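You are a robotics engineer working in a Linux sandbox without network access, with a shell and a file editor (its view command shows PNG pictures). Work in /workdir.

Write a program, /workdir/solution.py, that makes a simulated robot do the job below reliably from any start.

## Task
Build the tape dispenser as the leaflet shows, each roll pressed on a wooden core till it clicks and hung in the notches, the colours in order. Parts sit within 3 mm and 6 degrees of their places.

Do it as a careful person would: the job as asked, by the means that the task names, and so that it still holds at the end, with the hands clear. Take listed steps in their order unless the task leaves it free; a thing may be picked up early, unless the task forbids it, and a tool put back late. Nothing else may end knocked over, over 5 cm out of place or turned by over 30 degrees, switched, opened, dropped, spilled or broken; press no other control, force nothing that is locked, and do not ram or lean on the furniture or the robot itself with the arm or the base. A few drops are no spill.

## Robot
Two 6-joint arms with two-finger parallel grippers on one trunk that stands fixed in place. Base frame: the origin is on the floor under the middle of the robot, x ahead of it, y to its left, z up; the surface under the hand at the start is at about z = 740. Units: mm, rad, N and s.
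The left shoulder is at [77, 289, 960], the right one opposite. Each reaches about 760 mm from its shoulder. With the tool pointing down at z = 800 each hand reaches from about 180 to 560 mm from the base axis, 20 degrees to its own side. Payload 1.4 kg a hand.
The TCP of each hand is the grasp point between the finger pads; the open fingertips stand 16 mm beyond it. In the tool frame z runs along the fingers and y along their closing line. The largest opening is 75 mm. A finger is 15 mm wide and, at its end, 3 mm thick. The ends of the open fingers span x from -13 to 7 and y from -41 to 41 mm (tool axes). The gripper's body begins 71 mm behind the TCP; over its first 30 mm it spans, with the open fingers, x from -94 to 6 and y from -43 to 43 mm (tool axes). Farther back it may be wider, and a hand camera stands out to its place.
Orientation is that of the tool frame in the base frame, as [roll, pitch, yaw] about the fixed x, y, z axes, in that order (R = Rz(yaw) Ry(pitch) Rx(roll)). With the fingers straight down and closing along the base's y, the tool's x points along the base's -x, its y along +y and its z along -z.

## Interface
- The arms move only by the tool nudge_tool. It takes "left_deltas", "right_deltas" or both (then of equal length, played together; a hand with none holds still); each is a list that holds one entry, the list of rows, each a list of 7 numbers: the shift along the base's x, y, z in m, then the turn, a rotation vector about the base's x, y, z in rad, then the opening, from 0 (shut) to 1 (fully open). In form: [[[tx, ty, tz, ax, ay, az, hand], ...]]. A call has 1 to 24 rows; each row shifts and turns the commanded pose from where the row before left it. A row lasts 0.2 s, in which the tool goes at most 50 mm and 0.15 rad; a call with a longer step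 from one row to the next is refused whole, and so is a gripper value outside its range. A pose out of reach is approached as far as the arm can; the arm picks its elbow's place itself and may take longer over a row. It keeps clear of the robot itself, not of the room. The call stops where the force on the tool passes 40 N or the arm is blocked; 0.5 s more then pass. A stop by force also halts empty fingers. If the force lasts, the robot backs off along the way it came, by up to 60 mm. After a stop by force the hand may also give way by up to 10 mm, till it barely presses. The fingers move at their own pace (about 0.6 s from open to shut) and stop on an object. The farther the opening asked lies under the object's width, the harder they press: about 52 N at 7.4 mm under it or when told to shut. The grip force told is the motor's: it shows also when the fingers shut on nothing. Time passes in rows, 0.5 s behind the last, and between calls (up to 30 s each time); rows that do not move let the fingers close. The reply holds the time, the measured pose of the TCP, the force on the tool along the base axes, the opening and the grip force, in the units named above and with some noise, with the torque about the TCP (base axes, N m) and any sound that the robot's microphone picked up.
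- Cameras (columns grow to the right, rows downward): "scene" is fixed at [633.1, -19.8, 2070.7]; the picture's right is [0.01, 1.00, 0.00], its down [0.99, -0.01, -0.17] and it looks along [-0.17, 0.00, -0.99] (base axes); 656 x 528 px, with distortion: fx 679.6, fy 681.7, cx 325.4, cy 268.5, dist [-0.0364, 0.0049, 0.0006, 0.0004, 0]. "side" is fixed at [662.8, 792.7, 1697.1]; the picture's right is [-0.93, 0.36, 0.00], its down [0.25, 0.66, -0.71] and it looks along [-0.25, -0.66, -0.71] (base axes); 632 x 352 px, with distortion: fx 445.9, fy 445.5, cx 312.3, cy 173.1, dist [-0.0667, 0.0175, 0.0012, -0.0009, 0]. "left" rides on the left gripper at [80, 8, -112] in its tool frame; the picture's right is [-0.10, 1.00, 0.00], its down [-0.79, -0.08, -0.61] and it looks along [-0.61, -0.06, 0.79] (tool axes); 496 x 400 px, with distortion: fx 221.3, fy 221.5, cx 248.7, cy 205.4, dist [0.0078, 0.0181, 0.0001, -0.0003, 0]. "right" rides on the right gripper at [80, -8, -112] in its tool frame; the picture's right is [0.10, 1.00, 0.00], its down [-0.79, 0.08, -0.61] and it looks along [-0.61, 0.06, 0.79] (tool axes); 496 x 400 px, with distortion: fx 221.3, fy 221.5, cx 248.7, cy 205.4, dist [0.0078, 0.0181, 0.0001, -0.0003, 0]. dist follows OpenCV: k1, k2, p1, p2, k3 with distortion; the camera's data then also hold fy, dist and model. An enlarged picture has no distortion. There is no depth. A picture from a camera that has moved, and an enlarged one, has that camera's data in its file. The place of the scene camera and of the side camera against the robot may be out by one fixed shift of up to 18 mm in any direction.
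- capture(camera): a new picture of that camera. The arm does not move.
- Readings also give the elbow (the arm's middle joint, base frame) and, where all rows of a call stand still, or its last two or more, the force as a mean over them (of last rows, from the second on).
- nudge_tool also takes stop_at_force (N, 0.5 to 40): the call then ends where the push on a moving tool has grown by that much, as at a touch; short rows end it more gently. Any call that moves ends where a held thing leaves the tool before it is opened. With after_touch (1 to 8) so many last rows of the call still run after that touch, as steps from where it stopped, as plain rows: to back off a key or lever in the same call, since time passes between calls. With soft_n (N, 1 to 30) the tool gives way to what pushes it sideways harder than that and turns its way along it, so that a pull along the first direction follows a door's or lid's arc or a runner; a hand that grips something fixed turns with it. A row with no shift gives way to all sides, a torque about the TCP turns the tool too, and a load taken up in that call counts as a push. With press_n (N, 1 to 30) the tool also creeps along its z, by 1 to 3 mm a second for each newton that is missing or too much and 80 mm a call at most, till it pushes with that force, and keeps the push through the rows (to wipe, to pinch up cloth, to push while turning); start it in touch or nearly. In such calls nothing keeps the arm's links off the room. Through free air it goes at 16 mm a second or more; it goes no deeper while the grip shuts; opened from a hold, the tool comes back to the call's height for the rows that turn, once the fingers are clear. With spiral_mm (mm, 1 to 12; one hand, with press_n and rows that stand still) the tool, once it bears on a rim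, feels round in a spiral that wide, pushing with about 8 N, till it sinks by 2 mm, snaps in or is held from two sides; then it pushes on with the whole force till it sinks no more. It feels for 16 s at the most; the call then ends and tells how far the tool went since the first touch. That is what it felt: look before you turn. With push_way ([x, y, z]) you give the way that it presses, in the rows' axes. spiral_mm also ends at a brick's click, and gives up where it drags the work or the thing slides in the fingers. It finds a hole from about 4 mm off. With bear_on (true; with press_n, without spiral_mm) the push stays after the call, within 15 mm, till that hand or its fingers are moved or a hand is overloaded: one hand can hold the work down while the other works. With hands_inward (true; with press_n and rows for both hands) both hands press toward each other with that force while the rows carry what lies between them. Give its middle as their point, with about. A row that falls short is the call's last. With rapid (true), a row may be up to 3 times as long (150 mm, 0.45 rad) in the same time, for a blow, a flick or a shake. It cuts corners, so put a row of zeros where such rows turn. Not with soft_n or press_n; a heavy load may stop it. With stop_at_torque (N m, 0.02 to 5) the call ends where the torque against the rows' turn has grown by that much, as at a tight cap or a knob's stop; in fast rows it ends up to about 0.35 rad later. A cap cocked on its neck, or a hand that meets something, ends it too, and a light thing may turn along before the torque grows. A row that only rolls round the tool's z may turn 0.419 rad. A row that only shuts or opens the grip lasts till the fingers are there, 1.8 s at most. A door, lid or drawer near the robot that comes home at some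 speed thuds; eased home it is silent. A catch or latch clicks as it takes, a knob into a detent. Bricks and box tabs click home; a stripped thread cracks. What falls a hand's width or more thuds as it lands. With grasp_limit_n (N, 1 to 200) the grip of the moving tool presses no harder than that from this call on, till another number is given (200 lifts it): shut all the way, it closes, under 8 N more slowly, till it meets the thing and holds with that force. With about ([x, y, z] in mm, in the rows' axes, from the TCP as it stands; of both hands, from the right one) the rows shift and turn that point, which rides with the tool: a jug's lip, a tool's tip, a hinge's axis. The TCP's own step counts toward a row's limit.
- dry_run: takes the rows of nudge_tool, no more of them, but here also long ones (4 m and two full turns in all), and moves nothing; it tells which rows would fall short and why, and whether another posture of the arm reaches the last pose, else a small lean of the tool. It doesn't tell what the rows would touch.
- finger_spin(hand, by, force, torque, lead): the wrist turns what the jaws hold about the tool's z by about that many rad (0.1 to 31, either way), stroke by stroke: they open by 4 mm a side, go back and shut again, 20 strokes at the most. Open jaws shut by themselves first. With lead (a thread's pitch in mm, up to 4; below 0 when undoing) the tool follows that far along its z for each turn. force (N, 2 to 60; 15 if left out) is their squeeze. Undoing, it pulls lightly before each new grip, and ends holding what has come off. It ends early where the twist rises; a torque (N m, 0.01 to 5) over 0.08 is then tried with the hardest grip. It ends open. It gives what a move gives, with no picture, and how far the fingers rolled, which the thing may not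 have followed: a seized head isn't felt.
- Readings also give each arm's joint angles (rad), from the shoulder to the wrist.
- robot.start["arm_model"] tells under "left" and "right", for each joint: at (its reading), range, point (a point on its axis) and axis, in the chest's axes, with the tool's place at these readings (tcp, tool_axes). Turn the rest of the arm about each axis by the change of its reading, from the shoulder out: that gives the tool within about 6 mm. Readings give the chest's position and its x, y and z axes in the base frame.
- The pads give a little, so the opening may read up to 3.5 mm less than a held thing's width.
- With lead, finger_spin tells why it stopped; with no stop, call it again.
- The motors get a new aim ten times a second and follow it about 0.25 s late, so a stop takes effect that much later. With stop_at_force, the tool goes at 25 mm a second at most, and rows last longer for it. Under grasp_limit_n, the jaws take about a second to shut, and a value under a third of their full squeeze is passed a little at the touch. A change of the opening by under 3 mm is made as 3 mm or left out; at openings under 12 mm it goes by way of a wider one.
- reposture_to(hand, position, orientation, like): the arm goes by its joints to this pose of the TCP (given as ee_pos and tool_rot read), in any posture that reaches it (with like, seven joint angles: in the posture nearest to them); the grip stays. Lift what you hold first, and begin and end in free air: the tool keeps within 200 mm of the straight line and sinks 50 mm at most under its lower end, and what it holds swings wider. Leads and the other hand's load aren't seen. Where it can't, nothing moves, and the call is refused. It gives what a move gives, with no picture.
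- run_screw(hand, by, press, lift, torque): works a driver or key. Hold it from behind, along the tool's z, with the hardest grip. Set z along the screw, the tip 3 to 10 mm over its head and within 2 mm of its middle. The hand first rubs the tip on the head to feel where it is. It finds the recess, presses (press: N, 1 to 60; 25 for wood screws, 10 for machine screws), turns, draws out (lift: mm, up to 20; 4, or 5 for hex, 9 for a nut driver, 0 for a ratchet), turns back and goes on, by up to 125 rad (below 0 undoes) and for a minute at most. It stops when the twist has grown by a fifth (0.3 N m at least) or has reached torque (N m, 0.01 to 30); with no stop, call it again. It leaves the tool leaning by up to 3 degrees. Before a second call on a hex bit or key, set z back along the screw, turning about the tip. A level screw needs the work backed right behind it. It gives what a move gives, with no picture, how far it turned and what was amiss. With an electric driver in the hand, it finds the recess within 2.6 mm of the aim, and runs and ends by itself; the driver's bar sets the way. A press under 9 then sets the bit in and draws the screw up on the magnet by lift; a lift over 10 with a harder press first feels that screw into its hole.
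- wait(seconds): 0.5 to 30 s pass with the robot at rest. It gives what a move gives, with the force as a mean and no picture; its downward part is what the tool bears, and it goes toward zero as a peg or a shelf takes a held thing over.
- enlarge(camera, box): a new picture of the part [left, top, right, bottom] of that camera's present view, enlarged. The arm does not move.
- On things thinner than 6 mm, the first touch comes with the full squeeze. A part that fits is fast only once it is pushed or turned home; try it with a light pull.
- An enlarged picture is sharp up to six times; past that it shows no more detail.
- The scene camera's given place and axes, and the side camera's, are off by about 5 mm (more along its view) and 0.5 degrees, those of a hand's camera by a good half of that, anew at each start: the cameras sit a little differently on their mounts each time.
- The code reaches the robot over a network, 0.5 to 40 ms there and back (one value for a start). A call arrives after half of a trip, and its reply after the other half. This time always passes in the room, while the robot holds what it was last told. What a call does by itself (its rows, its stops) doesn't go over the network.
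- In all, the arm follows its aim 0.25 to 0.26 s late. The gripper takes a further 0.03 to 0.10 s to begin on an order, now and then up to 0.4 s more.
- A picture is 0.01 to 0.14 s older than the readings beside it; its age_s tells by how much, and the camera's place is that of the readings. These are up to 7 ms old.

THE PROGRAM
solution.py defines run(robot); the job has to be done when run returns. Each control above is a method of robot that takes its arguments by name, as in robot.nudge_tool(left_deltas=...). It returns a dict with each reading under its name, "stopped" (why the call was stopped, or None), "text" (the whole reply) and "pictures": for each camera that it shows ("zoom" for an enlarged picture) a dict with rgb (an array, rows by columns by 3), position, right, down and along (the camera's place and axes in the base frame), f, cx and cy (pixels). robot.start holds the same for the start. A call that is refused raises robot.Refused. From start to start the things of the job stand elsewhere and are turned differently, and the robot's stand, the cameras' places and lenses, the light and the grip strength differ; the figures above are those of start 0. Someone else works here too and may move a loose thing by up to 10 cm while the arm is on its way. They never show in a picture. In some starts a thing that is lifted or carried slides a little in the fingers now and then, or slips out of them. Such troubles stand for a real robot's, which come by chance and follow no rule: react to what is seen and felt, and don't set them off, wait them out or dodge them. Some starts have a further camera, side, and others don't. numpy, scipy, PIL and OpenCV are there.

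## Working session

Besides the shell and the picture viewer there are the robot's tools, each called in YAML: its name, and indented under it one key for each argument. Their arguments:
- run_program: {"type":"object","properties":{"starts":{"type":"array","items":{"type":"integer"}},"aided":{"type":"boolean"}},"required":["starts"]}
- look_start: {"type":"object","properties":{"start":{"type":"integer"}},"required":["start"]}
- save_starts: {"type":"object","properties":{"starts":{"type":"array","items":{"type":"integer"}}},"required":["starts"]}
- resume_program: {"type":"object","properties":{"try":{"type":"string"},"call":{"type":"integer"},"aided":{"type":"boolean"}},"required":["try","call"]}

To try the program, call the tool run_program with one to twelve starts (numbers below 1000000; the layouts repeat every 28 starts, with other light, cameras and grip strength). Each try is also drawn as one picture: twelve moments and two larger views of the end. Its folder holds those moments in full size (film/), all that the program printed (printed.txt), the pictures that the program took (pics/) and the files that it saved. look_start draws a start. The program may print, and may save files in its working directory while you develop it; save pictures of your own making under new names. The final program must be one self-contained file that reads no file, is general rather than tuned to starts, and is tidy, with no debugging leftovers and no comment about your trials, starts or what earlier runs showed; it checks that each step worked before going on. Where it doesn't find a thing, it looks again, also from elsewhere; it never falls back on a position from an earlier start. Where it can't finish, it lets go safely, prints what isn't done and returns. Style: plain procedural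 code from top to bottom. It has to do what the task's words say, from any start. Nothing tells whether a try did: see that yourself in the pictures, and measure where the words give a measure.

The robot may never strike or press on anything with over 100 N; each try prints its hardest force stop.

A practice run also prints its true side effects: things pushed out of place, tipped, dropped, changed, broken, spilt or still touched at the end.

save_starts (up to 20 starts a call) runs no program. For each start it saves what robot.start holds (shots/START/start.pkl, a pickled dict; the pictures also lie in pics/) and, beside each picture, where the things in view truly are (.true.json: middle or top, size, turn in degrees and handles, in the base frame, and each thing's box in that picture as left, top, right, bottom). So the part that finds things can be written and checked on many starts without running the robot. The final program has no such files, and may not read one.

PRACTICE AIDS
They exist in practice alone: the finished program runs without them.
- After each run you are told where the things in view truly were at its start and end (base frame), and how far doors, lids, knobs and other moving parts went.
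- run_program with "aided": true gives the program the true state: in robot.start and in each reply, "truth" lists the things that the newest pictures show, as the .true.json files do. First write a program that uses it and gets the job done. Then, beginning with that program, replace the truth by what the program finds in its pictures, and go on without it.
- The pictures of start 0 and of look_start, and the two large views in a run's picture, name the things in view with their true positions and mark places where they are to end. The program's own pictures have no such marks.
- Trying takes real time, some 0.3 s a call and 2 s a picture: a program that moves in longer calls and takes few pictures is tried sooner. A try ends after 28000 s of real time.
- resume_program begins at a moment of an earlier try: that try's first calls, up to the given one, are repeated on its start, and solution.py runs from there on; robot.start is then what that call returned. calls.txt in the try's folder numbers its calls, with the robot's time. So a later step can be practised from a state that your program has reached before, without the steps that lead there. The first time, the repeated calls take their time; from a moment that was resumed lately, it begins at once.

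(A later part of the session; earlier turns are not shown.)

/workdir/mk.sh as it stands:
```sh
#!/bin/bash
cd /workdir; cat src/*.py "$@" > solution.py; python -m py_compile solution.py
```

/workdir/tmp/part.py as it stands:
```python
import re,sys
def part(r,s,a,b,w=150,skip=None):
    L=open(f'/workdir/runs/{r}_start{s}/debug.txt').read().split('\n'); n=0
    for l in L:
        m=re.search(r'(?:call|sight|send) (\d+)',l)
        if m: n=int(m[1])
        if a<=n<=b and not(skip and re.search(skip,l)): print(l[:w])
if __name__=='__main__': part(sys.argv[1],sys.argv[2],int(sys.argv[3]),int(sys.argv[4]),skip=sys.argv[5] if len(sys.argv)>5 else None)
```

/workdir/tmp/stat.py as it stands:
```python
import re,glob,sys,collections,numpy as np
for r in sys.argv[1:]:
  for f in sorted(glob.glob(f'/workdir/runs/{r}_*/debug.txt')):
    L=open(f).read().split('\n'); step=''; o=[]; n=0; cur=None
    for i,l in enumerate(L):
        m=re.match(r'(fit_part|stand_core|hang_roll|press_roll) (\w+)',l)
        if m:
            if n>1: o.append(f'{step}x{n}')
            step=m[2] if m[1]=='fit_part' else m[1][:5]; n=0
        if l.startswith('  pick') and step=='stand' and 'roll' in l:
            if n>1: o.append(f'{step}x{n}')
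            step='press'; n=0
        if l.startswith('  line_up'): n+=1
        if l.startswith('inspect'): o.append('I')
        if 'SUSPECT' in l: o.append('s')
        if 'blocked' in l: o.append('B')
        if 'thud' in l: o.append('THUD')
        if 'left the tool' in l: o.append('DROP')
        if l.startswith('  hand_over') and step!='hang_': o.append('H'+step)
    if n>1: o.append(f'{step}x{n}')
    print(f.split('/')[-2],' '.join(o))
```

run_program:
  starts: [1014,1019,503,497,498,499,504,505,506,507,511,516]
  aided: true

```text
start 1014: the program ran to its end; ended at 1007 s after 596 calls; force stops 0; side effects: none; picture: runs/045_start1014/film.png
truly, at the start (base frame, mm): dispenser base middle [505.0, -60.0, 748.0], turned -90.0 degrees; notched cheek middle [515.0, 217.0, 772.0], turned -90.0 degrees; notched cheek middle [515.0, 181.0, 772.0], turned -90.0 degrees; notched cheek middle [515.0, 145.0, 772.0], turned -90.0 degrees; notched cheek middle [515.0, 109.0, 772.0], turned -90.0 degrees; notched cheek middle [515.0, 73.0, 772.0], turned -90.0 degrees; combed rail middle [405.0, 130.0, 757.0], turned -90.0 degrees; wooden core middle [462.0, -167.0, 756.0], turned -24.0 degrees; wooden core middle [356.0, -1.0, 754.0], turned -81.0 degrees; wooden core middle [331.0, 91.0, 754.0], turned -62.0 degrees; wooden core middle [518.0, -371.0, 754.0], turned 131.0 degrees; red tape roll middle [408.0, -83.0, 747.0], turned 84.0 degrees; yellow tape roll middle [373.0, -194.0, 747.0], turned -19.0 degrees; green tape roll middle [676.0, -376.0, 747.0], turned -156.0 degrees; blue tape roll middle [358.0, -273.0, 747.0], turned -125.0 degrees; front cover middle [397.0, -554.0, 755.0], turned -89.0 degrees
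truly, at the end (base frame, mm): dispenser base middle [506.0, -61.0, 748.0], turned -91.0 degrees; notched cheek middle [507.0, -3.0, 774.0], turned -91.0 degrees; notched cheek middle [506.0, -32.0, 774.0], turned -91.0 degrees; notched cheek middle [506.0, -61.0, 774.0], turned -91.0 degrees; notched cheek middle [505.0, -90.0, 775.0], turned -91.0 degrees; notched cheek middle [505.0, -119.0, 775.0], turned -91.0 degrees; combed rail middle [473.0, -60.0, 786.0], turned -91.0 degrees; wooden core middle [518.0, -105.0, 786.0], turned -1.0 degrees; wooden core middle [519.0, -18.0, 786.0], turned 0.0 degrees; wooden core middle [517.0, -75.0, 786.0], turned 179.0 degrees; wooden core middle [519.0, -46.0, 786.0], turned -1.0 degrees; red tape roll middle [519.0, -18.0, 786.0], turned -180.0 degrees; yellow tape roll middle [519.0, -46.0, 786.0], turned 179.0 degrees; green tape roll middle [517.0, -75.0, 786.0], turned 178.0 degrees; blue tape roll middle [518.0, -105.0, 786.0], turned -1.0 degrees; front cover middle [397.0, -554.0, 755.0], turned -89.0 degrees
[517] mishap: the blue roll is not where it was
[596] the dispenser is built

start 1019: the program ran to its end; ended at 1100 s after 616 calls; force stops 0; side effects: none; picture: runs/045_start1019/film.png
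truly, at the start (base frame, mm): dispenser base middle [480.0, 83.0, 748.0], turned -126.0 degrees; notched cheek middle [730.0, 214.0, 772.0], turned -135.0 degrees; notched cheek middle [704.0, 188.0, 772.0], turned -135.0 degrees; notched cheek middle [679.0, 163.0, 772.0], turned -135.0 degrees; notched cheek middle [653.0, 137.0, 772.0], turned -135.0 degrees; notched cheek middle [628.0, 112.0, 772.0], turned -135.0 degrees; combed rail middle [590.0, 230.0, 757.0], turned -135.0 degrees; wooden core middle [332.0, -84.0, 756.0], turned 55.0 degrees; wooden core middle [533.0, -41.0, 754.0], turned 38.0 degrees; wooden core middle [543.0, 279.0, 754.0], turned 102.0 degrees; wooden core middle [470.0, -311.0, 754.0], turned 165.0 degrees; red tape roll middle [343.0, -222.0, 747.0], turned -160.0 degrees; yellow tape roll middle [384.0, 139.0, 747.0], turned -152.0 degrees; green tape roll middle [235.0, -139.0, 747.0], turned -160.0 degrees; blue tape roll middle [300.0, 3.0, 747.0], turned -157.0 degrees; pink paper block middle [268.0, -298.0, 755.0], turned -136.0 degrees
truly, at the end (base frame, mm): dispenser base middle [482.0, 83.0, 748.0], turned -126.0 degrees; notched cheek middle [515.0, 130.0, 774.0], turned -126.0 degrees; notched cheek middle [498.0, 107.0, 774.0], turned -125.0 degrees; notched cheek middle [482.0, 83.0, 774.0], turned -125.0 degrees; notched cheek middle [465.0, 59.0, 774.0], turned -126.0 degrees; notched cheek middle [448.0, 36.0, 774.0], turned -126.0 degrees; combed rail middle [455.0, 102.0, 786.0], turned -125.0 degrees; wooden core middle [499.0, 87.0, 786.0], turned 145.0 degrees; wooden core middle [483.0, 64.0, 786.0], turned -36.0 degrees; wooden core middle [515.0, 111.0, 786.0], turned -35.0 degrees; wooden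 core middle [466.0, 40.0, 786.0], turned 144.0 degrees; red tape roll middle [515.0, 111.0, 786.0], turned 145.0 degrees; yellow tape roll middle [499.0, 87.0, 786.0], turned -35.0 degrees; green tape roll middle [483.0, 64.0, 786.0], turned -36.0 degrees; blue tape roll middle [466.0, 40.0, 786.0], turned -36.0 degrees; leaflet middle [177.0, -587.0, 873.0], turned -135.0 degrees
[616] the dispenser is built

start 503: the program ran to its end; ended at 1006 s after 539 calls; force stops 0; side effects: none; picture: runs/045_start503/film.png
truly, at the start (base frame, mm): dispenser base middle [363.0, 171.0, 748.0], turned -84.0 degrees; notched cheek middle [365.0, 467.0, 772.0], turned -90.0 degrees; notched cheek middle [365.0, 431.0, 772.0], turned -90.0 degrees; notched cheek middle [365.0, 395.0, 772.0], turned -90.0 degrees; notched cheek middle [365.0, 359.0, 772.0], turned -90.0 degrees; notched cheek middle [365.0, 323.0, 772.0], turned -90.0 degrees; combed rail middle [255.0, 380.0, 757.0], turned -90.0 degrees; wooden core middle [419.0, -122.0, 754.0], turned 54.0 degrees; wooden core middle [323.0, -108.0, 754.0], turned -2.0 degrees; wooden core middle [186.0, 56.0, 754.0], turned -42.0 degrees; wooden core middle [329.0, -28.0, 761.0], turned -90.0 degrees; red tape roll middle [541.0, -101.0, 747.0], turned -37.0 degrees; yellow tape roll middle [244.0, 252.0, 747.0], turned 117.0 degrees; green tape roll middle [261.0, -12.0, 747.0], turned 68.0 degrees; blue tape roll middle [226.0, 154.0, 747.0], turned -27.0 degrees; leaflet middle [541.0, 190.0, 873.0], turned -90.0 degrees
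truly, at the end (base frame, mm): dispenser base middle [363.0, 171.0, 748.0], turned -84.0 degrees; notched cheek middle [357.0, 228.0, 774.0], turned -84.0 degrees; notched cheek middle [361.0, 200.0, 774.0], turned -84.0 degrees; notched cheek middle [363.0, 171.0, 774.0], turned -84.0 degrees; notched cheek middle [366.0, 142.0, 774.0], turned -84.0 degrees; notched cheek middle [370.0, 113.0, 774.0], turned -84.0 degrees; combed rail middle [330.0, 168.0, 786.0], turned -84.0 degrees; wooden core middle [377.0, 158.0, 786.0], turned 6.0 degrees; wooden core middle [374.0, 187.0, 786.0], turned 4.0 degrees; wooden core middle [380.0, 129.0, 786.0], turned 6.0 degrees; wooden core middle [371.0, 216.0, 786.0], turned 6.0 degrees; red tape roll middle [371.0, 216.0, 786.0], turned 6.0 degrees; yellow tape roll middle [374.0, 187.0, 786.0], turned 4.0 degrees; green tape roll middle [377.0, 158.0, 786.0], turned -174.0 degrees; blue tape roll middle [380.0, 129.0, 786.0], turned -174.0 degrees; thumb nut middle [215.0, -464.0, 747.0], turned -90.0 degrees
[539] the dispenser is built

start 497: the program ran to its end; ended at 998 s after 592 calls; force stops 0; side effects: none; picture: runs/045_start497/film.png
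truly, at the start (base frame, mm): dispenser base middle [506.0, 61.0, 748.0], turned -92.0 degrees; notched cheek middle [515.0, 317.0, 772.0], turned -90.0 degrees; notched cheek middle [515.0, 281.0, 772.0], turned -90.0 degrees; notched cheek middle [515.0, 245.0, 772.0], turned -90.0 degrees; notched cheek middle [515.0, 209.0, 772.0], turned -90.0 degrees; notched cheek middle [515.0, 173.0, 772.0], turned -90.0 degrees; combed rail middle [405.0, 230.0, 757.0], turned -90.0 degrees; wooden core middle [385.0, -103.0, 754.0], turned -17.0 degrees; wooden core middle [444.0, -112.0, 756.0], turned -138.0 degrees; wooden core middle [612.0, -285.0, 754.0], turned -66.0 degrees; wooden core middle [479.0, -178.0, 761.0], turned -90.0 degrees; red tape roll middle [540.0, -273.0, 747.0], turned 65.0 degrees; yellow tape roll middle [387.0, 95.0, 747.0], turned -107.0 degrees; green tape roll middle [352.0, -245.0, 747.0], turned -99.0 degrees; blue tape roll middle [352.0, 18.0, 747.0], turned 102.0 degrees; pink paper block middle [550.0, -372.0, 755.0], turned -91.0 degrees
truly, at the end (base frame, mm): dispenser base middle [506.0, 61.0, 748.0], turned -93.0 degrees; notched cheek middle [508.0, 119.0, 774.0], turned -92.0 degrees; notched cheek middle [507.0, 90.0, 774.0], turned -92.0 degrees; notched cheek middle [506.0, 61.0, 774.0], turned -93.0 degrees; notched cheek middle [505.0, 32.0, 774.0], turned -93.0 degrees; notched cheek middle [503.0, 3.0, 774.0], turned -93.0 degrees; combed rail middle [473.0, 62.0, 786.0], turned -93.0 degrees; wooden core middle [519.0, 75.0, 786.0], turned -2.0 degrees; wooden core middle [517.0, 45.0, 786.0], turned 177.0 degrees; wooden core middle [516.0, 17.0, 786.0], turned 177.0 degrees; wooden core middle [520.0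, 103.0, 786.0], turned 179.0 degrees; red tape roll middle [520.0, 103.0, 786.0], turned -1.0 degrees; yellow tape roll middle [519.0, 75.0, 786.0], turned -2.0 degrees; green tape roll middle [517.0, 45.0, 786.0], turned 177.0 degrees; blue tape roll middle [516.0, 17.0, 786.0], turned -3.0 degrees; orange paper block middle [385.0, -535.0, 755.0], turned -91.0 degrees
[592] the dispenser is built

start 498: the program ran to its end; ended at 1000 s after 574 calls; force stops 0; side effects: none; picture: runs/045_start498/film.png
truly, at the start (base frame, mm): dispenser base middle [495.0, -49.0, 748.0], turned 129.0 degrees; notched cheek middle [694.0, 107.0, 772.0], turned -135.0 degrees; notched cheek middle [669.0, 82.0, 772.0], turned -135.0 degrees; notched cheek middle [643.0, 57.0, 772.0], turned -135.0 degrees; notched cheek middle [618.0, 31.0, 772.0], turned -135.0 degrees; notched cheek middle [593.0, 6.0, 772.0], turned -135.0 degrees; combed rail middle [555.0, 124.0, 757.0], turned -135.0 degrees; wooden core middle [424.0, -214.0, 761.0], turned -135.0 degrees; wooden core middle [370.0, -268.0, 761.0], turned -135.0 degrees; wooden core middle [344.0, 2.0, 754.0], turned -1.0 degrees; wooden core middle [340.0, -94.0, 754.0], turned -36.0 degrees; red tape roll middle [334.0, -364.0, 747.0], turned -12.0 degrees; yellow tape roll middle [513.0, 188.0, 747.0], turned 114.0 degrees; green tape roll middle [188.0, -218.0, 747.0], turned -157.0 degrees; blue tape roll middle [265.0, -73.0, 747.0], turned -142.0 degrees; leaflet middle [623.0, -213.0, 873.0], turned -135.0 degrees
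truly, at the end (base frame, mm): dispenser base middle [472.0, -49.0, 748.0], turned -135.0 degrees; notched cheek middle [513.0, -8.0, 774.0], turned -135.0 degrees; notched cheek middle [492.0, -29.0, 774.0], turned -135.0 degrees; notched cheek middle [472.0, -49.0, 774.0], turned -135.0 degrees; notched cheek middle [452.0, -70.0, 775.0], turned -135.0 degrees; notched cheek middle [431.0, -90.0, 775.0], turned -135.0 degrees; combed rail middle [448.0, -26.0, 786.0], turned -135.0 degrees; wooden core middle [511.0, -27.0, 786.0], turned -45.0 degrees; wooden core middle [490.0, -47.0, 786.0], turned -46.0 degrees; wooden core middle [471.0, -68.0, 786.0], turned 135.0 degrees; wooden core middle [449.0, -89.0, 786.0], turned 135.0 degrees; red tape roll middle [511.0, -27.0, 786.0], turned 135.0 degrees; yellow tape roll middle [490.0, -47.0, 786.0], turned 134.0 degrees; green tape roll middle [471.0, -68.0, 786.0], turned 134.0 degrees; blue tape roll middle [449.0, -89.0, 786.0], turned -46.0 degrees; green paper block middle [163.0, -451.0, 755.0], turned -136.0 degrees
[574] the dispenser is built

start 499: the program ran to its end; ended at 1001 s after 560 calls; force stops 0; side effects: none; picture: runs/045_start499/film.png
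truly, at the start (base frame, mm): dispenser base middle [493.0, -97.0, 748.0], turned -126.0 degrees; notched cheek middle [694.0, 107.0, 772.0], turned -135.0 degrees; notched cheek middle [669.0, 82.0, 772.0], turned -135.0 degrees; notched cheek middle [643.0, 57.0, 772.0], turned -135.0 degrees; notched cheek middle [618.0, 31.0, 772.0], turned -135.0 degrees; notched cheek middle [593.0, 6.0, 772.0], turned -135.0 degrees; combed rail middle [555.0, 124.0, 757.0], turned -135.0 degrees; wooden core middle [370.0, -267.0, 761.0], turned -154.0 degrees; wooden core middle [279.0, -135.0, 754.0], turned -17.0 degrees; wooden core middle [373.0, -163.0, 761.0], turned -135.0 degrees; wooden core middle [417.0, 5.0, 754.0], turned -45.0 degrees; red tape roll middle [362.0, -386.0, 747.0], turned 31.0 degrees; yellow tape roll middle [445.0, 87.0, 747.0], turned -75.0 degrees; green tape roll middle [209.0, -228.0, 747.0], turned -127.0 degrees; blue tape roll middle [383.0, -46.0, 747.0], turned 144.0 degrees; pink paper block middle [232.0, -404.0, 755.0], turned -136.0 degrees
truly, at the end (base frame, mm): dispenser base middle [493.0, -97.0, 748.0], turned -126.0 degrees; notched cheek middle [527.0, -50.0, 774.0], turned -126.0 degrees; notched cheek middle [509.0, -73.0, 774.0], turned -126.0 degrees; notched cheek middle [492.0, -96.0, 774.0], turned -126.0 degrees; notched cheek middle [475.0, -119.0, 774.0], turned -126.0 degrees; notched cheek middle [458.0, -143.0, 774.0], turned -126.0 degrees; combed rail middle [465.0, -76.0, 786.0], turned -126.0 degrees; wooden core middle [510.0, -92.0, 786.0], turned 144.0 degrees; wooden core middle [493.0, -115.0, 786.0], turned 144.0 degrees; wooden core middle [528.0, -69.0, 786.0], turned 143.0 degrees; wooden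 core middle [475.0, -138.0, 786.0], turned 143.0 degrees; red tape roll middle [528.0, -69.0, 786.0], turned -37.0 degrees; yellow tape roll middle [510.0, -92.0, 786.0], turned 144.0 degrees; green tape roll middle [493.0, -115.0, 786.0], turned 144.0 degrees; blue tape roll middle [475.0, -138.0, 786.0], turned -37.0 degrees; green paper block middle [163.0, -451.0, 755.0], turned -136.0 degrees
[352] mishap: the green roll is not where it was
[560] the dispenser is built

start 504: the program ran to its end; ended at 1159 s after 653 calls; force stops 0; side effects: none; picture: runs/045_start504/film.png
truly, at the start (base frame, mm): dispenser base middle [426.0, -74.0, 748.0], turned -136.0 degrees; notched cheek middle [624.0, 108.0, 772.0], turned -135.0 degrees; notched cheek middle [598.0, 82.0, 772.0], turned -135.0 degrees; notched cheek middle [573.0, 57.0, 772.0], turned -135.0 degrees; notched cheek middle [547.0, 31.0, 772.0], turned -135.0 degrees; notched cheek middle [522.0, 6.0, 772.0], turned -135.0 degrees; combed rail middle [484.0, 124.0, 757.0], turned -135.0 degrees; wooden core middle [302.0, 24.0, 754.0], turned 118.0 degrees; wooden core middle [271.0, -331.0, 754.0], turned -2.0 degrees; wooden core middle [377.0, 44.0, 754.0], turned 98.0 degrees; wooden core middle [377.0, 135.0, 754.0], turned 51.0 degrees; red tape roll middle [368.0, -408.0, 747.0], turned 143.0 degrees; yellow tape roll middle [230.0, -55.0, 747.0], turned 105.0 degrees; green tape roll middle [206.0, -292.0, 747.0], turned -139.0 degrees; blue tape roll middle [187.0, -154.0, 747.0], turned -127.0 degrees; leaflet middle [558.0, -210.0, 873.0], turned -136.0 degrees
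truly, at the end (base frame, mm): dispenser base middle [425.0, -74.0, 748.0], turned -136.0 degrees; notched cheek middle [467.0, -34.0, 774.0], turned -136.0 degrees; notched cheek middle [446.0, -54.0, 774.0], turned -136.0 degrees; notched cheek middle [425.0, -73.0, 774.0], turned -137.0 degrees; notched cheek middle [404.0, -93.0, 774.0], turned -136.0 degrees; notched cheek middle [383.0, -113.0, 774.0], turned -136.0 degrees; combed rail middle [402.0, -50.0, 786.0], turned -136.0 degrees; wooden core middle [464.0, -52.0, 786.0], turned 134.0 degrees; wooden core middle [422.0, -92.0, 786.0], turned 133.0 degrees; wooden core middle [443.0, -73.0, 786.0], turned -47.0 degrees; wooden core middle [401.0, -112.0, 786.0], turned -46.0 degrees; red tape roll middle [464.0, -52.0, 786.0], turned -46.0 degrees; yellow tape roll middle [443.0, -73.0, 786.0], turned -46.0 degrees; green tape roll middle [422.0, -92.0, 786.0], turned 133.0 degrees; blue tape roll middle [401.0, -112.0, 786.0], turned 134.0 degrees; leaflet middle [71.0, -693.0, 873.0], turned -135.0 degrees
[224] mishap: the core is not where it was
[653] the dispenser is built

start 505: the program ran to its end; ended at 1024 s after 565 calls; force stops 0; side effects: none; picture: runs/045_start505/film.png
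truly, at the start (base frame, mm): dispenser base middle [491.0, -152.0, 748.0], turned -135.0 degrees; notched cheek middle [694.0, 37.0, 772.0], turned -135.0 degrees; notched cheek middle [669.0, 11.0, 772.0], turned -135.0 degrees; notched cheek middle [643.0, -14.0, 772.0], turned -135.0 degrees; notched cheek middle [618.0, -40.0, 772.0], turned -135.0 degrees; notched cheek middle [593.0, -65.0, 772.0], turned -135.0 degrees; combed rail middle [555.0, 53.0, 757.0], turned -135.0 degrees; wooden core middle [459.0, -419.0, 754.0], turned 142.0 degrees; wooden core middle [370.0, -339.0, 761.0], turned -135.0 degrees; wooden core middle [394.0, -121.0, 754.0], turned -136.0 degrees; wooden core middle [319.0, -288.0, 761.0], turned -135.0 degrees; red tape roll middle [322.0, -445.0, 747.0], turned -75.0 degrees; yellow tape roll middle [335.0, -82.0, 747.0], turned 62.0 degrees; green tape roll middle [255.0, -364.0, 747.0], turned -109.0 degrees; blue tape roll middle [431.0, -18.0, 747.0], turned -145.0 degrees; pink paper block middle [232.0, -475.0, 755.0], turned -136.0 degrees
truly, at the end (base frame, mm): dispenser base middle [491.0, -152.0, 748.0], turned -135.0 degrees; notched cheek middle [532.0, -111.0, 774.0], turned -135.0 degrees; notched cheek middle [511.0, -132.0, 774.0], turned -135.0 degrees; notched cheek middle [491.0, -152.0, 774.0], turned -135.0 degrees; notched cheek middle [471.0, -172.0, 775.0], turned -135.0 degrees; notched cheek middle [450.0, -193.0, 774.0], turned -136.0 degrees; combed rail middle [468.0, -129.0, 786.0], turned -135.0 degrees; wooden core middle [469.0, -190.0, 786.0], turned -45.0 degrees; wooden core middle [509.0, -150.0, 786.0], turned 135.0 degrees; wooden core middle [490.0, -171.0, 786.0], turned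 134.0 degrees; wooden core middle [529.0, -130.0, 786.0], turned 136.0 degrees; red tape roll middle [529.0, -130.0, 786.0], turned 135.0 degrees; yellow tape roll middle [509.0, -150.0, 786.0], turned -45.0 degrees; green tape roll middle [490.0, -171.0, 786.0], turned 135.0 degrees; blue tape roll middle [469.0, -190.0, 786.0], turned -47.0 degrees; pink paper block middle [232.0, -475.0, 755.0], turned -136.0 degrees
[286] mishap: the yellow roll is not where it was
[565] the dispenser is built

start 506: the program ran to its end; ended at 972 s after 550 calls; force stops 0; side effects: none; picture: runs/045_start506/film.png
truly, at the start (base frame, mm): dispenser base middle [486.0, -37.0, 748.0], turned -66.0 degrees; notched cheek middle [694.0, 107.0, 772.0], turned -135.0 degrees; notched cheek middle [669.0, 82.0, 772.0], turned -135.0 degrees; notched cheek middle [643.0, 57.0, 772.0], turned -135.0 degrees; notched cheek middle [618.0, 31.0, 772.0], turned -135.0 degrees; notched cheek middle [593.0, 6.0, 772.0], turned -135.0 degrees; combed rail middle [555.0, 124.0, 757.0], turned -135.0 degrees; wooden core middle [424.0, -214.0, 761.0], turned -135.0 degrees; wooden core middle [370.0, -268.0, 761.0], turned -135.0 degrees; wooden core middle [383.0, -123.0, 756.0], turned 85.0 degrees; wooden core middle [364.0, -399.0, 754.0], turned -12.0 degrees; red tape roll middle [287.0, -319.0, 747.0], turned -106.0 degrees; yellow tape roll middle [344.0, 24.0, 747.0], turned 73.0 degrees; green tape roll middle [224.0, -220.0, 747.0], turned -119.0 degrees; blue tape roll middle [299.0, -101.0, 747.0], turned -139.0 degrees; pink paper block middle [232.0, -404.0, 755.0], turned -136.0 degrees
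truly, at the end (base frame, mm): dispenser base middle [474.0, -50.0, 748.0], turned -135.0 degrees; notched cheek middle [514.0, -8.0, 774.0], turned -135.0 degrees; notched cheek middle [494.0, -29.0, 774.0], turned -135.0 degrees; notched cheek middle [473.0, -50.0, 774.0], turned -135.0 degrees; notched cheek middle [453.0, -70.0, 774.0], turned -135.0 degrees; notched cheek middle [432.0, -90.0, 775.0], turned -135.0 degrees; combed rail middle [450.0, -26.0, 786.0], turned -135.0 degrees; wooden core middle [513.0, -27.0, 786.0], turned 135.0 degrees; wooden core middle [492.0, -48.0, 786.0], turned 135.0 degrees; wooden core middle [451.0, -89.0, 786.0], turned -45.0 degrees; wooden core middle [472.0, -69.0, 786.0], turned -46.0 degrees; red tape roll middle [513.0, -27.0, 786.0], turned 135.0 degrees; yellow tape roll middle [492.0, -48.0, 786.0], turned -45.0 degrees; green tape roll middle [472.0, -69.0, 786.0], turned 134.0 degrees; blue tape roll middle [451.0, -89.0, 786.0], turned 135.0 degrees; green paper block middle [163.0, -451.0, 755.0], turned -136.0 degrees
[550] the dispenser is built

start 507: the program ran to its end; ended at 1058 s after 599 calls; force stops 0; side effects: none; picture: runs/045_start507/film.png
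truly, at the start (base frame, mm): dispenser base middle [497.0, -149.0, 748.0], turned -138.0 degrees; notched cheek middle [694.0, 37.0, 772.0], turned -135.0 degrees; notched cheek middle [669.0, 11.0, 772.0], turned -135.0 degrees; notched cheek middle [643.0, -14.0, 772.0], turned -135.0 degrees; notched cheek middle [618.0, -40.0, 772.0], turned -135.0 degrees; notched cheek middle [593.0, -65.0, 772.0], turned -135.0 degrees; combed rail middle [555.0, 53.0, 757.0], turned -135.0 degrees; wooden core middle [430.0, -453.0, 754.0], turned 8.0 degrees; wooden core middle [278.0, -150.0, 754.0], turned -42.0 degrees; wooden core middle [358.0, -129.0, 754.0], turned -78.0 degrees; wooden core middle [298.0, -82.0, 754.0], turned 162.0 degrees; red tape roll middle [301.0, -416.0, 747.0], turned 3.0 degrees; yellow tape roll middle [423.0, -20.0, 747.0], turned -98.0 degrees; green tape roll middle [261.0, -330.0, 747.0], turned -160.0 degrees; blue tape roll middle [221.0, -208.0, 747.0], turned -115.0 degrees; leaflet middle [623.0, -283.0, 873.0], turned -135.0 degrees
truly, at the end (base frame, mm): dispenser base middle [475.0, -143.0, 748.0], turned -135.0 degrees; notched cheek middle [515.0, -102.0, 775.0], turned -135.0 degrees; notched cheek middle [495.0, -122.0, 774.0], turned -135.0 degrees; notched cheek middle [475.0, -143.0, 774.0], turned -135.0 degrees; notched cheek middle [454.0, -163.0, 774.0], turned -135.0 degrees; notched cheek middle [434.0, -183.0, 774.0], turned -135.0 degrees; combed rail middle [452.0, -120.0, 786.0], turned -135.0 degrees; wooden core middle [453.0, -182.0, 786.0], turned -44.0 degrees; wooden core middle [493.0, -141.0, 786.0], turned -45.0 degrees; wooden core middle [473.0, -162.0, 786.0], turned 134.0 degrees;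 wooden core middle [513.0, -120.0, 786.0], turned 136.0 degrees; red tape roll middle [513.0, -120.0, 786.0], turned -44.0 degrees; yellow tape roll middle [493.0, -141.0, 786.0], turned -45.0 degrees; green tape roll middle [473.0, -162.0, 786.0], turned 134.0 degrees; blue tape roll middle [453.0, -182.0, 786.0], turned 136.0 degrees; green paper block middle [163.0, -522.0, 755.0], turned -136.0 degrees
[599] the dispenser is built

start 511: the program ran to its end; ended at 1134 s after 617 calls; force stops 0; side effects: none; picture: runs/045_start511/film.png
truly, at the start (base frame, mm): dispenser base middle [436.0, 92.0, 748.0], turned -36.0 degrees; notched cheek middle [694.0, 178.0, 772.0], turned -135.0 degrees; notched cheek middle [669.0, 153.0, 772.0], turned -135.0 degrees; notched cheek middle [643.0, 128.0, 772.0], turned -135.0 degrees; notched cheek middle [618.0, 102.0, 772.0], turned -135.0 degrees; notched cheek middle [593.0, 77.0, 772.0], turned -135.0 degrees; combed rail middle [555.0, 195.0, 757.0], turned -135.0 degrees; wooden core middle [549.0, -5.0, 754.0], turned -32.0 degrees; wooden core middle [414.0, -322.0, 754.0], turned -95.0 degrees; wooden core middle [402.0, -61.0, 754.0], turned -8.0 degrees; wooden core middle [329.0, 51.0, 754.0], turned -102.0 degrees; red tape roll middle [302.0, -235.0, 747.0], turned -119.0 degrees; yellow tape roll middle [287.0, -16.0, 747.0], turned -125.0 degrees; green tape roll middle [374.0, -394.0, 747.0], turned 148.0 degrees; blue tape roll middle [234.0, -84.0, 747.0], turned -121.0 degrees; pink paper block middle [232.0, -333.0, 755.0], turned -136.0 degrees
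truly, at the end (base frame, mm): dispenser base middle [436.0, 92.0, 748.0], turned -36.0 degrees; notched cheek middle [389.0, 126.0, 774.0], turned -36.0 degrees; notched cheek middle [412.0, 109.0, 774.0], turned -36.0 degrees; notched cheek middle [436.0, 92.0, 774.0], turned -36.0 degrees; notched cheek middle [459.0, 75.0, 774.0], turned -36.0 degrees; notched cheek middle [482.0, 57.0, 774.0], turned -36.0 degrees; combed rail middle [416.0, 65.0, 786.0], turned -36.0 degrees; wooden core middle [454.0, 93.0, 786.0], turned 54.0 degrees; wooden core middle [478.0, 75.0, 786.0], turned -126.0 degrees; wooden core middle [408.0, 127.0, 786.0], turned 54.0 degrees; wooden core middle [431.0, 110.0, 786.0], turned -126.0 degrees; red tape roll middle [408.0, 127.0, 786.0], turned 54.0 degrees; yellow tape roll middle [431.0, 110.0, 786.0], turned 54.0 degrees; green tape roll middle [454.0, 93.0, 786.0], turned 54.0 degrees; blue tape roll middle [478.0, 75.0, 786.0], turned -126.0 degrees; green paper block middle [163.0, -380.0, 755.0], turned -136.0 degrees
[617] the dispenser is built

start 516: the program ran to its end; ended at 1258 s after 696 calls; force stops 0; side effects: none; picture: runs/045_start516/film.png
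truly, at the start (base frame, mm): dispenser base middle [525.0, -12.0, 748.0], turned 43.0 degrees; notched cheek middle [565.0, 267.0, 772.0], turned -90.0 degrees; notched cheek middle [565.0, 231.0, 772.0], turned -90.0 degrees; notched cheek middle [565.0, 195.0, 772.0], turned -90.0 degrees; notched cheek middle [565.0, 159.0, 772.0], turned -90.0 degrees; notched cheek middle [565.0, 123.0, 772.0], turned -90.0 degrees; combed rail middle [455.0, 180.0, 757.0], turned -90.0 degrees; wooden core middle [393.0, -204.0, 754.0], turned 115.0 degrees; wooden core middle [706.0, -286.0, 754.0], turned -172.0 degrees; wooden core middle [529.0, -152.0, 761.0], turned -90.0 degrees; wooden core middle [380.0, -35.0, 754.0], turned 22.0 degrees; red tape roll middle [772.0, -339.0, 747.0], turned -87.0 degrees; yellow tape roll middle [385.0, 57.0, 747.0], turned 108.0 degrees; green tape roll middle [554.0, -335.0, 747.0], turned -96.0 degrees; blue tape roll middle [465.0, -145.0, 747.0], turned -89.0 degrees
truly, at the end (base frame, mm): dispenser base middle [502.0, -1.0, 748.0], turned -90.0 degrees; notched cheek middle [501.0, 57.0, 774.0], turned -90.0 degrees; notched cheek middle [501.0, 28.0, 774.0], turned -89.0 degrees; notched cheek middle [501.0, -1.0, 774.0], turned -90.0 degrees; notched cheek middle [502.0, -30.0, 774.0], turned -89.0 degrees; notched cheek middle [502.0, -59.0, 774.0], turned -90.0 degrees; combed rail middle [469.0, -1.0, 786.0], turned -89.0 degrees; wooden core middle [514.0, -16.0, 786.0], turned 2.0 degrees; wooden core middle [514.0, -45.0, 786.0], turned -180.0 degrees; wooden core middle [514.0, 42.0, 786.0], turned 0.0 degrees; wooden core middle [513.0, 13.0, 786.0], turned 1.0 degrees; red tape roll middle [514.0, 42.0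, 786.0], turned 0.0 degrees; yellow tape roll middle [513.0, 13.0, 786.0], turned -179.0 degrees; green tape roll middle [514.0, -16.0, 786.0], turned -178.0 degrees; blue tape roll middle [514.0, -45.0, 786.0], turned 0.0 degrees
[477] mishap: the core is not where it was
[696] the dispenser is built
```

```bash
cd /workdir; cp tmp/solution_043.py solution.py; python tmp/stat.py 045; python tmp/part.py 045 1014 505 535 'hold'; for s in "499 348 353" "504 220 225" "505 282 287" "516 473 478"; do echo "== $s"; python tmp/part.py 045 $s; done; grep -c hand_over runs/045_*/debug.txt
```

```text
045_start1014 I standx2
045_start1019 
045_start497 s I hang_x2
045_start498 B
045_start499 s I pressx2
045_start503 
045_start504 I standx2
045_start505 s I standx2
045_start506 
045_start507 I cheekx2
045_start511 I cheekx2 I standx2
045_start516 
    sight 505 right n=1402 jump [-0.4 0.0 -0.1 | 0.0 -0.0 0.1] tcp [532.2 136.3  37.4] w 29.7
      fit core 0.60/104 [0.1 -0.0 0.2 | 0.0 0.0 0.0] +- [0.7 0.1 1. ] ERR [ 0.68  0.48 -0.42] tilt 2/0.4
      fit core 0.61/102 [-1.0 0.0 1.2 | 0.0 0.7 -0.0] +- [1.3 0.1 1.7] ERR [-0.28  0.52  0.62] tilt 2/1.1
      fit jig 0.87/220 [0.0 -0.0 0.0 | 0.0 -0.0 -0.0] +- [0.1 0.2 0. ] 
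    sight 508 right n=1423 jump [0.5 0.1 0.0 | -0.0 0.0 -0.1] tcp [532.9 138.1  40.2] w 29.7
      fit core 0.64/104 [0.2 -0.0 0.1 | 0.0 0.0 -0.0] +- [0.7 0.1 1. ] ERR [ 0.04 -0.16  0.04] tilt 2/0.1
      fit core 0.64/104 [0.3 -0.0 -0.1 | 0.0 0.0 -0.0] +- [1.2 0.1 1.6] ERR [ 0.21 -0.16 -0.2 ] tilt 2/0.1
      fit jig 0.87/224 [-0.0 0.0 0.0 | 0.0 -0.0 0.0] +- [0.1 0.2 0. ] 
   -> [0.2 0.4 8.3 | 0.0 0.1 0.0]
  bear_down right 3.0  (call 508, t 876, real 1783)
   -> [0.1 -0.0 0.0 | 0.2 -0.2 0.1] F [-2. -1.  7.]
  let_go right jig  (call 509, t 879, real 1786)
  confirm right core  (call 511, t 882, real 1788)
    sight 512 right n=1586 jump [0.1 0.1 -0.0 | 0.0 -0.1 0.1] tcp [532.5 137.9  80.9] w 40.7
      fit jig 0.89/262 [-0.0 0.1 0.0 | 0.0 -0.0 -0.0] +- [0.1 0.1 0. ] 
      fit core 0.69/124 [-1.1 -0.1 -0.0 | -0.0 0.0 -0.0] +- [0.3 0.2 0.1] ERR [ 0.07 -0.51 -0.15] tilt 0/0.0
  pick blue roll right  (call 512, t 882, real 1790)
    sight 515 right n=1756 jump [-0.0 0.0 0.0 | -0.0 0.0 0.0] tcp [526.2  21.7  70.4] w 65.8
      fit blue roll 0.84/247 [-0.1 -0.0 0.0 | -0.0 -0.0 0.0] +- [0.1 0.1 0.1] ERR [-0.34 -0.01  0.55] tilt 0/0.0
    sight 517 right n=1711 jump [-0.0 -0.1 0.3 | -0.0 0.0 -0.0] tcp [527.7  23.   49.9] w 65.8
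      fit blue roll 0.27/245 [1.4 -0.3 0.0 | 0.0 0.0 0.0] +- [0.4 0.4 0.1] ERR [-65.31  11.43   0.55] tilt 0/0.0
      fit blue roll 0.28/245 [2.6 6.6 -0.0 | -0.0 0.0 0.0] +- [0.4 0.3 0.1] ERR [-72.31  11.38   0.55] tilt 0/0.0
PRINT mishap: the blue roll is not where it was
look_again   (call 517, t 887, real 1795)
search   (call 524, t 893, real 1806)
press_roll blue roll blue  (call 524, t 893, real 1807)
stand_core blue roll  (call 524, t 893, real 1807)
  pick blue roll right  (call 524, t 893, real 1809)
    sight 527 right n=1274 jump [-0.2 -0.1 -0.1 | -0.0 -0.0 0.1] tcp [592.6  13.6  68.8] w 65.8
      fit blue roll 0.84/247 [-0.0 0.1 0.0 | 0.0 -0.0 0.0] +- [0.1 0.1 0.1] ERR [0.14 0.15 0.5 ] tilt 0/0.0
    sight 529 right n=1138 jump [0.2 -0.5 -0.1 | -0.1 0.0 -0.1] tcp [592.8  12.5  49.1] w 65.8
      fit blue roll 0.84/245 [-0.0 -0.0 0.0 | -0.0 -0.0 0.0] +- [0.1 0.1 0.1] ERR [0.15 0.15 0.5 ] tilt 0/0.0
    sight 533 right n=1369 jump [0.2 0.5 0.2 | 0.1 -0.0 0.0] tcp [593.   14.6  66.8] w 46.6
      fit blue roll 0.81/230 [-0.1 -0.0 0.4 | 0.0 -0.1 -0.0] +- [0.6 0.1 0.9] ERR [-0.32 -0.3   0.27] tilt 0/0.2
      fit blue roll 0.82/230 [-0.2 -0.0 0.6 | 0.0 -0.1 -0.0] +- [0.8 0.1 1.2] ERR [-0.47 -0.29  0.5 ] tilt 0/0.3
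   -> tilt 0 w 46.6 in-hand [-0.0 -0.0 0.5 | 0.0 -0.2 -0.0]
    sight 535 right n=1698 jump [-0.4 0.0 0.1 | 0.1 0.0 0.0] tcp [531.8 144.   86.9] w 46.6
      fit core 0.53/52 [0.4 -0.1 -0.0 | -0.0 0.0 0.0] +- [0.4 0.3 0.1] ERR [ 0.16 -0.13 -0.15] tilt 0/0.0
  line_up right False  (call 535, t 914, real 1830)
== 499 348 353
  confirm right core  (call 348, t 659, real 1457)
    sight 349 right n=1799 jump [-0.7 0.6 -0.4 | 0.1 0.1 -0.0] tcp [534.4 142.9  81.3] w 40.6
      fit jig 0.86/231 [0.0 0.1 0.0 | 0.0 0.0 -0.0] +- [0.1 0.1 0. ] 
      fit core 0.70/126 [-0.9 0.4 -0.0 | -0.0 -0.0 -0.0] +- [0.2 0.2 0.1] ERR [ 0.18 -0.42 -0.03] tilt 0/0.0
  pick green roll right  (call 349, t 659, real 1459)
    sight 352 right n=1053 jump [0.5 0.0 -0.0 | 0.0 -0.1 0.0] tcp [611.2  79.9  69.8] w 65.7
      fit green roll 0.26/251 [-1.2 0.7 -0.0 | -0.0 -0.0 0.0] +- [0.4 0.5 0.1] ERR [-26.49 -48.47  -0.49] tilt 0/0.0
      fit green roll 0.28/251 [-4.1 6.0 0.0 | -0.0 0.0 -0.0] +- [0.3 0.4 0.1] ERR [-26.58 -54.54  -0.49] tilt 0/0.0
PRINT mishap: the green roll is not where it was
look_again   (call 352, t 662, real 1462)
== 504 220 225
    sight 224 right n=1769 jump [0.1 0.2 -0.2 | 0.0 0.1 0.0] tcp [325.2  10.6  76.7] w 51.0
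      fit core 0.21/128 [-1.2 -2.1 -0.0 | 0.0 -0.0 0.0] +- [0.6 0.7 0.1] ERR [ 67.92 -36.56  -0.32] tilt 0/0.0
      fit core 0.23/125 [-2.2 -6.1 0.0 | 0.0 0.0 -0.0] +- [0.6 0.6 0.1] ERR [ 68.21 -32.4   -0.31] tilt 0/0.0
PRINT mishap: the core is not where it was
look_again   (call 224, t 416, real 1184)
== 505 282 287
    sight 284 right n=1572 jump [0.0 0.4 -0.3 | -0.0 0.0 -0.0] tcp [376.5  11.8  68.2] w 65.6
      fit yellow roll 0.86/247 [-0.0 0.0 0.0 | 0.0 -0.0 -0.0] +- [0.1 0.1 0.1] ERR [-0.06  0.06  0.55] tilt 0/0.0
    sight 286 right n=1520 jump [0.1 -0.0 0.2 | -0.0 -0.0 0.0] tcp [377.3   9.2  50.4] w 65.6
      fit yellow roll 0.30/245 [1.0 -1.3 0.0 | 0.0 0.0 -0.0] +- [0.4 0.3 0.1] ERR [-88.51  12.84   0.55] tilt 0/0.0
      fit yellow roll 0.29/243 [1.9 -12.7 0.0 | -0.0 -0.0 -0.0] +- [0.4 0.3 0.1] ERR [-87.44  24.25   0.55] tilt 0/0.0
PRINT mishap: the yellow roll is not where it was
look_again   (call 286, t 532, real 1430)
== 516 473 478
    sight 477 right n=2278 jump [-0.4 -0.5 0.3 | -0.1 0.0 0.0] tcp [507.9   6.5  77.4] w 50.4
      fit core 0.24/125 [1.7 2.3 0.0 | -0.0 0.0 -0.0] +- [0.7 0.5 0.1] ERR [-67.91 -25.78  -0.28] tilt 20/0.0
      fit core 0.23/127 [1.2 -13.2 0.0 | 0.0 0.0 -0.0] +- [0.6 0.5 0.1] ERR [-53.09 -21.05  -0.29] tilt 20/0.0
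PRINT mishap: the core is not where it was
look_again   (call 477, t 910, real 1975)
runs/045_start1014/debug.txt:3
runs/045_start1019/debug.txt:5
runs/045_start497/debug.txt:4
runs/045_start498/debug.txt:4
runs/045_start499/debug.txt:4
runs/045_start503/debug.txt:4
runs/045_start504/debug.txt:4
runs/045_start505/debug.txt:4
runs/045_start506/debug.txt:4
runs/045_start507/debug.txt:4
runs/045_start511/debug.txt:4
runs/045_start516/debug.txt:4
```

```bash
cd /workdir && ./mk.sh && wc -l solution.py && awk 'length>120' solution.py | wc -l && grep -n -i -E "truth|hook|open\(|pickle|imwrite|\.save|import " solution.py; diff tmp/solution_043.py solution.py
```

```text
2341 solution.py
0
7:import itertools
8:from types import SimpleNamespace
10:import cv2
11:import numpy as np
12:from scipy.ndimage import gaussian_filter1d, maximum_filter1d
13:from scipy.spatial import ConvexHull
14:from scipy.spatial.transform import Rotation
1648:def hooks():
1781:    """The best (cost, arm, hook, turn) for drawing a roll over free ground to where it can be taken."""
1792:    for hook, arm in itertools.product(hooks(), job.arms):
1793:        options = [(cost + hook.cost, lying @ spin @ hook.tool, spin) for cost, spin in ways]
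1796:            best = cost, arm, hook, spin
1976:def drag(roll, arm, hook, spin):
1979:    reach_for(arm, roll, hook)
1813c1813,1816
<     """Grips with which the other hand can take a held thing, the most useful first, each with its turn."""
---
>     """Grips with which the other hand can take a held thing, the most useful first, each with its turn.
> 
>     Last come those that only serve to hand the thing back in a better grip.
>     """
1820c1823
<         if np.isinf(cost) and np.isinf(min(costs[0])) and np.isfinite(min(costs[1])):
---
>         if np.isinf(cost) and np.isfinite(min(costs[1])):
1823c1826
<             cost = grip.cost + 10 / room if room > 3 else np.inf
---
>             cost = 20 + grip.cost + 10 / room if room > 3 else np.inf
1870c1873
<         if found.score > max(needed, 0.6 * (found.seen > 450)):
---
>         if found.score > (needed if 50 < found.seen < 450 else 0.6):
1876c1879
<         if scale == 1 and found.seen < 50:
---
>         if scale == 1 and found.seen <= 50:
2137,2142c2140,2149
<     """Looks whether a part that was let go sits at one of the goals."""
<     picture = look_at(arm, thing, thing.on)
<     track(arm, thing.on, picture)
<     track(arm, thing, picture)
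<     if not place_of(thing, goals):
<         raise Trouble(f'the {thing.name} does not sit in the {thing.on.name}')
---
>     """Looks whether a part that was let go sits at one of the goals; if it seems not to, once more from elsewhere."""
>     for again in (False, True):
>         if again:
>             arm = look_closely(apply(thing.on.pose, thing.on.shape.skin)) or arm
>         picture = look_at(arm, thing, thing.on)
>         track(arm, thing.on, picture)
>         track(arm, thing, picture)
>         if place_of(thing, goals):
>             return
>     raise Trouble(f'the {thing.name} does not sit in the {thing.on.name}')
```

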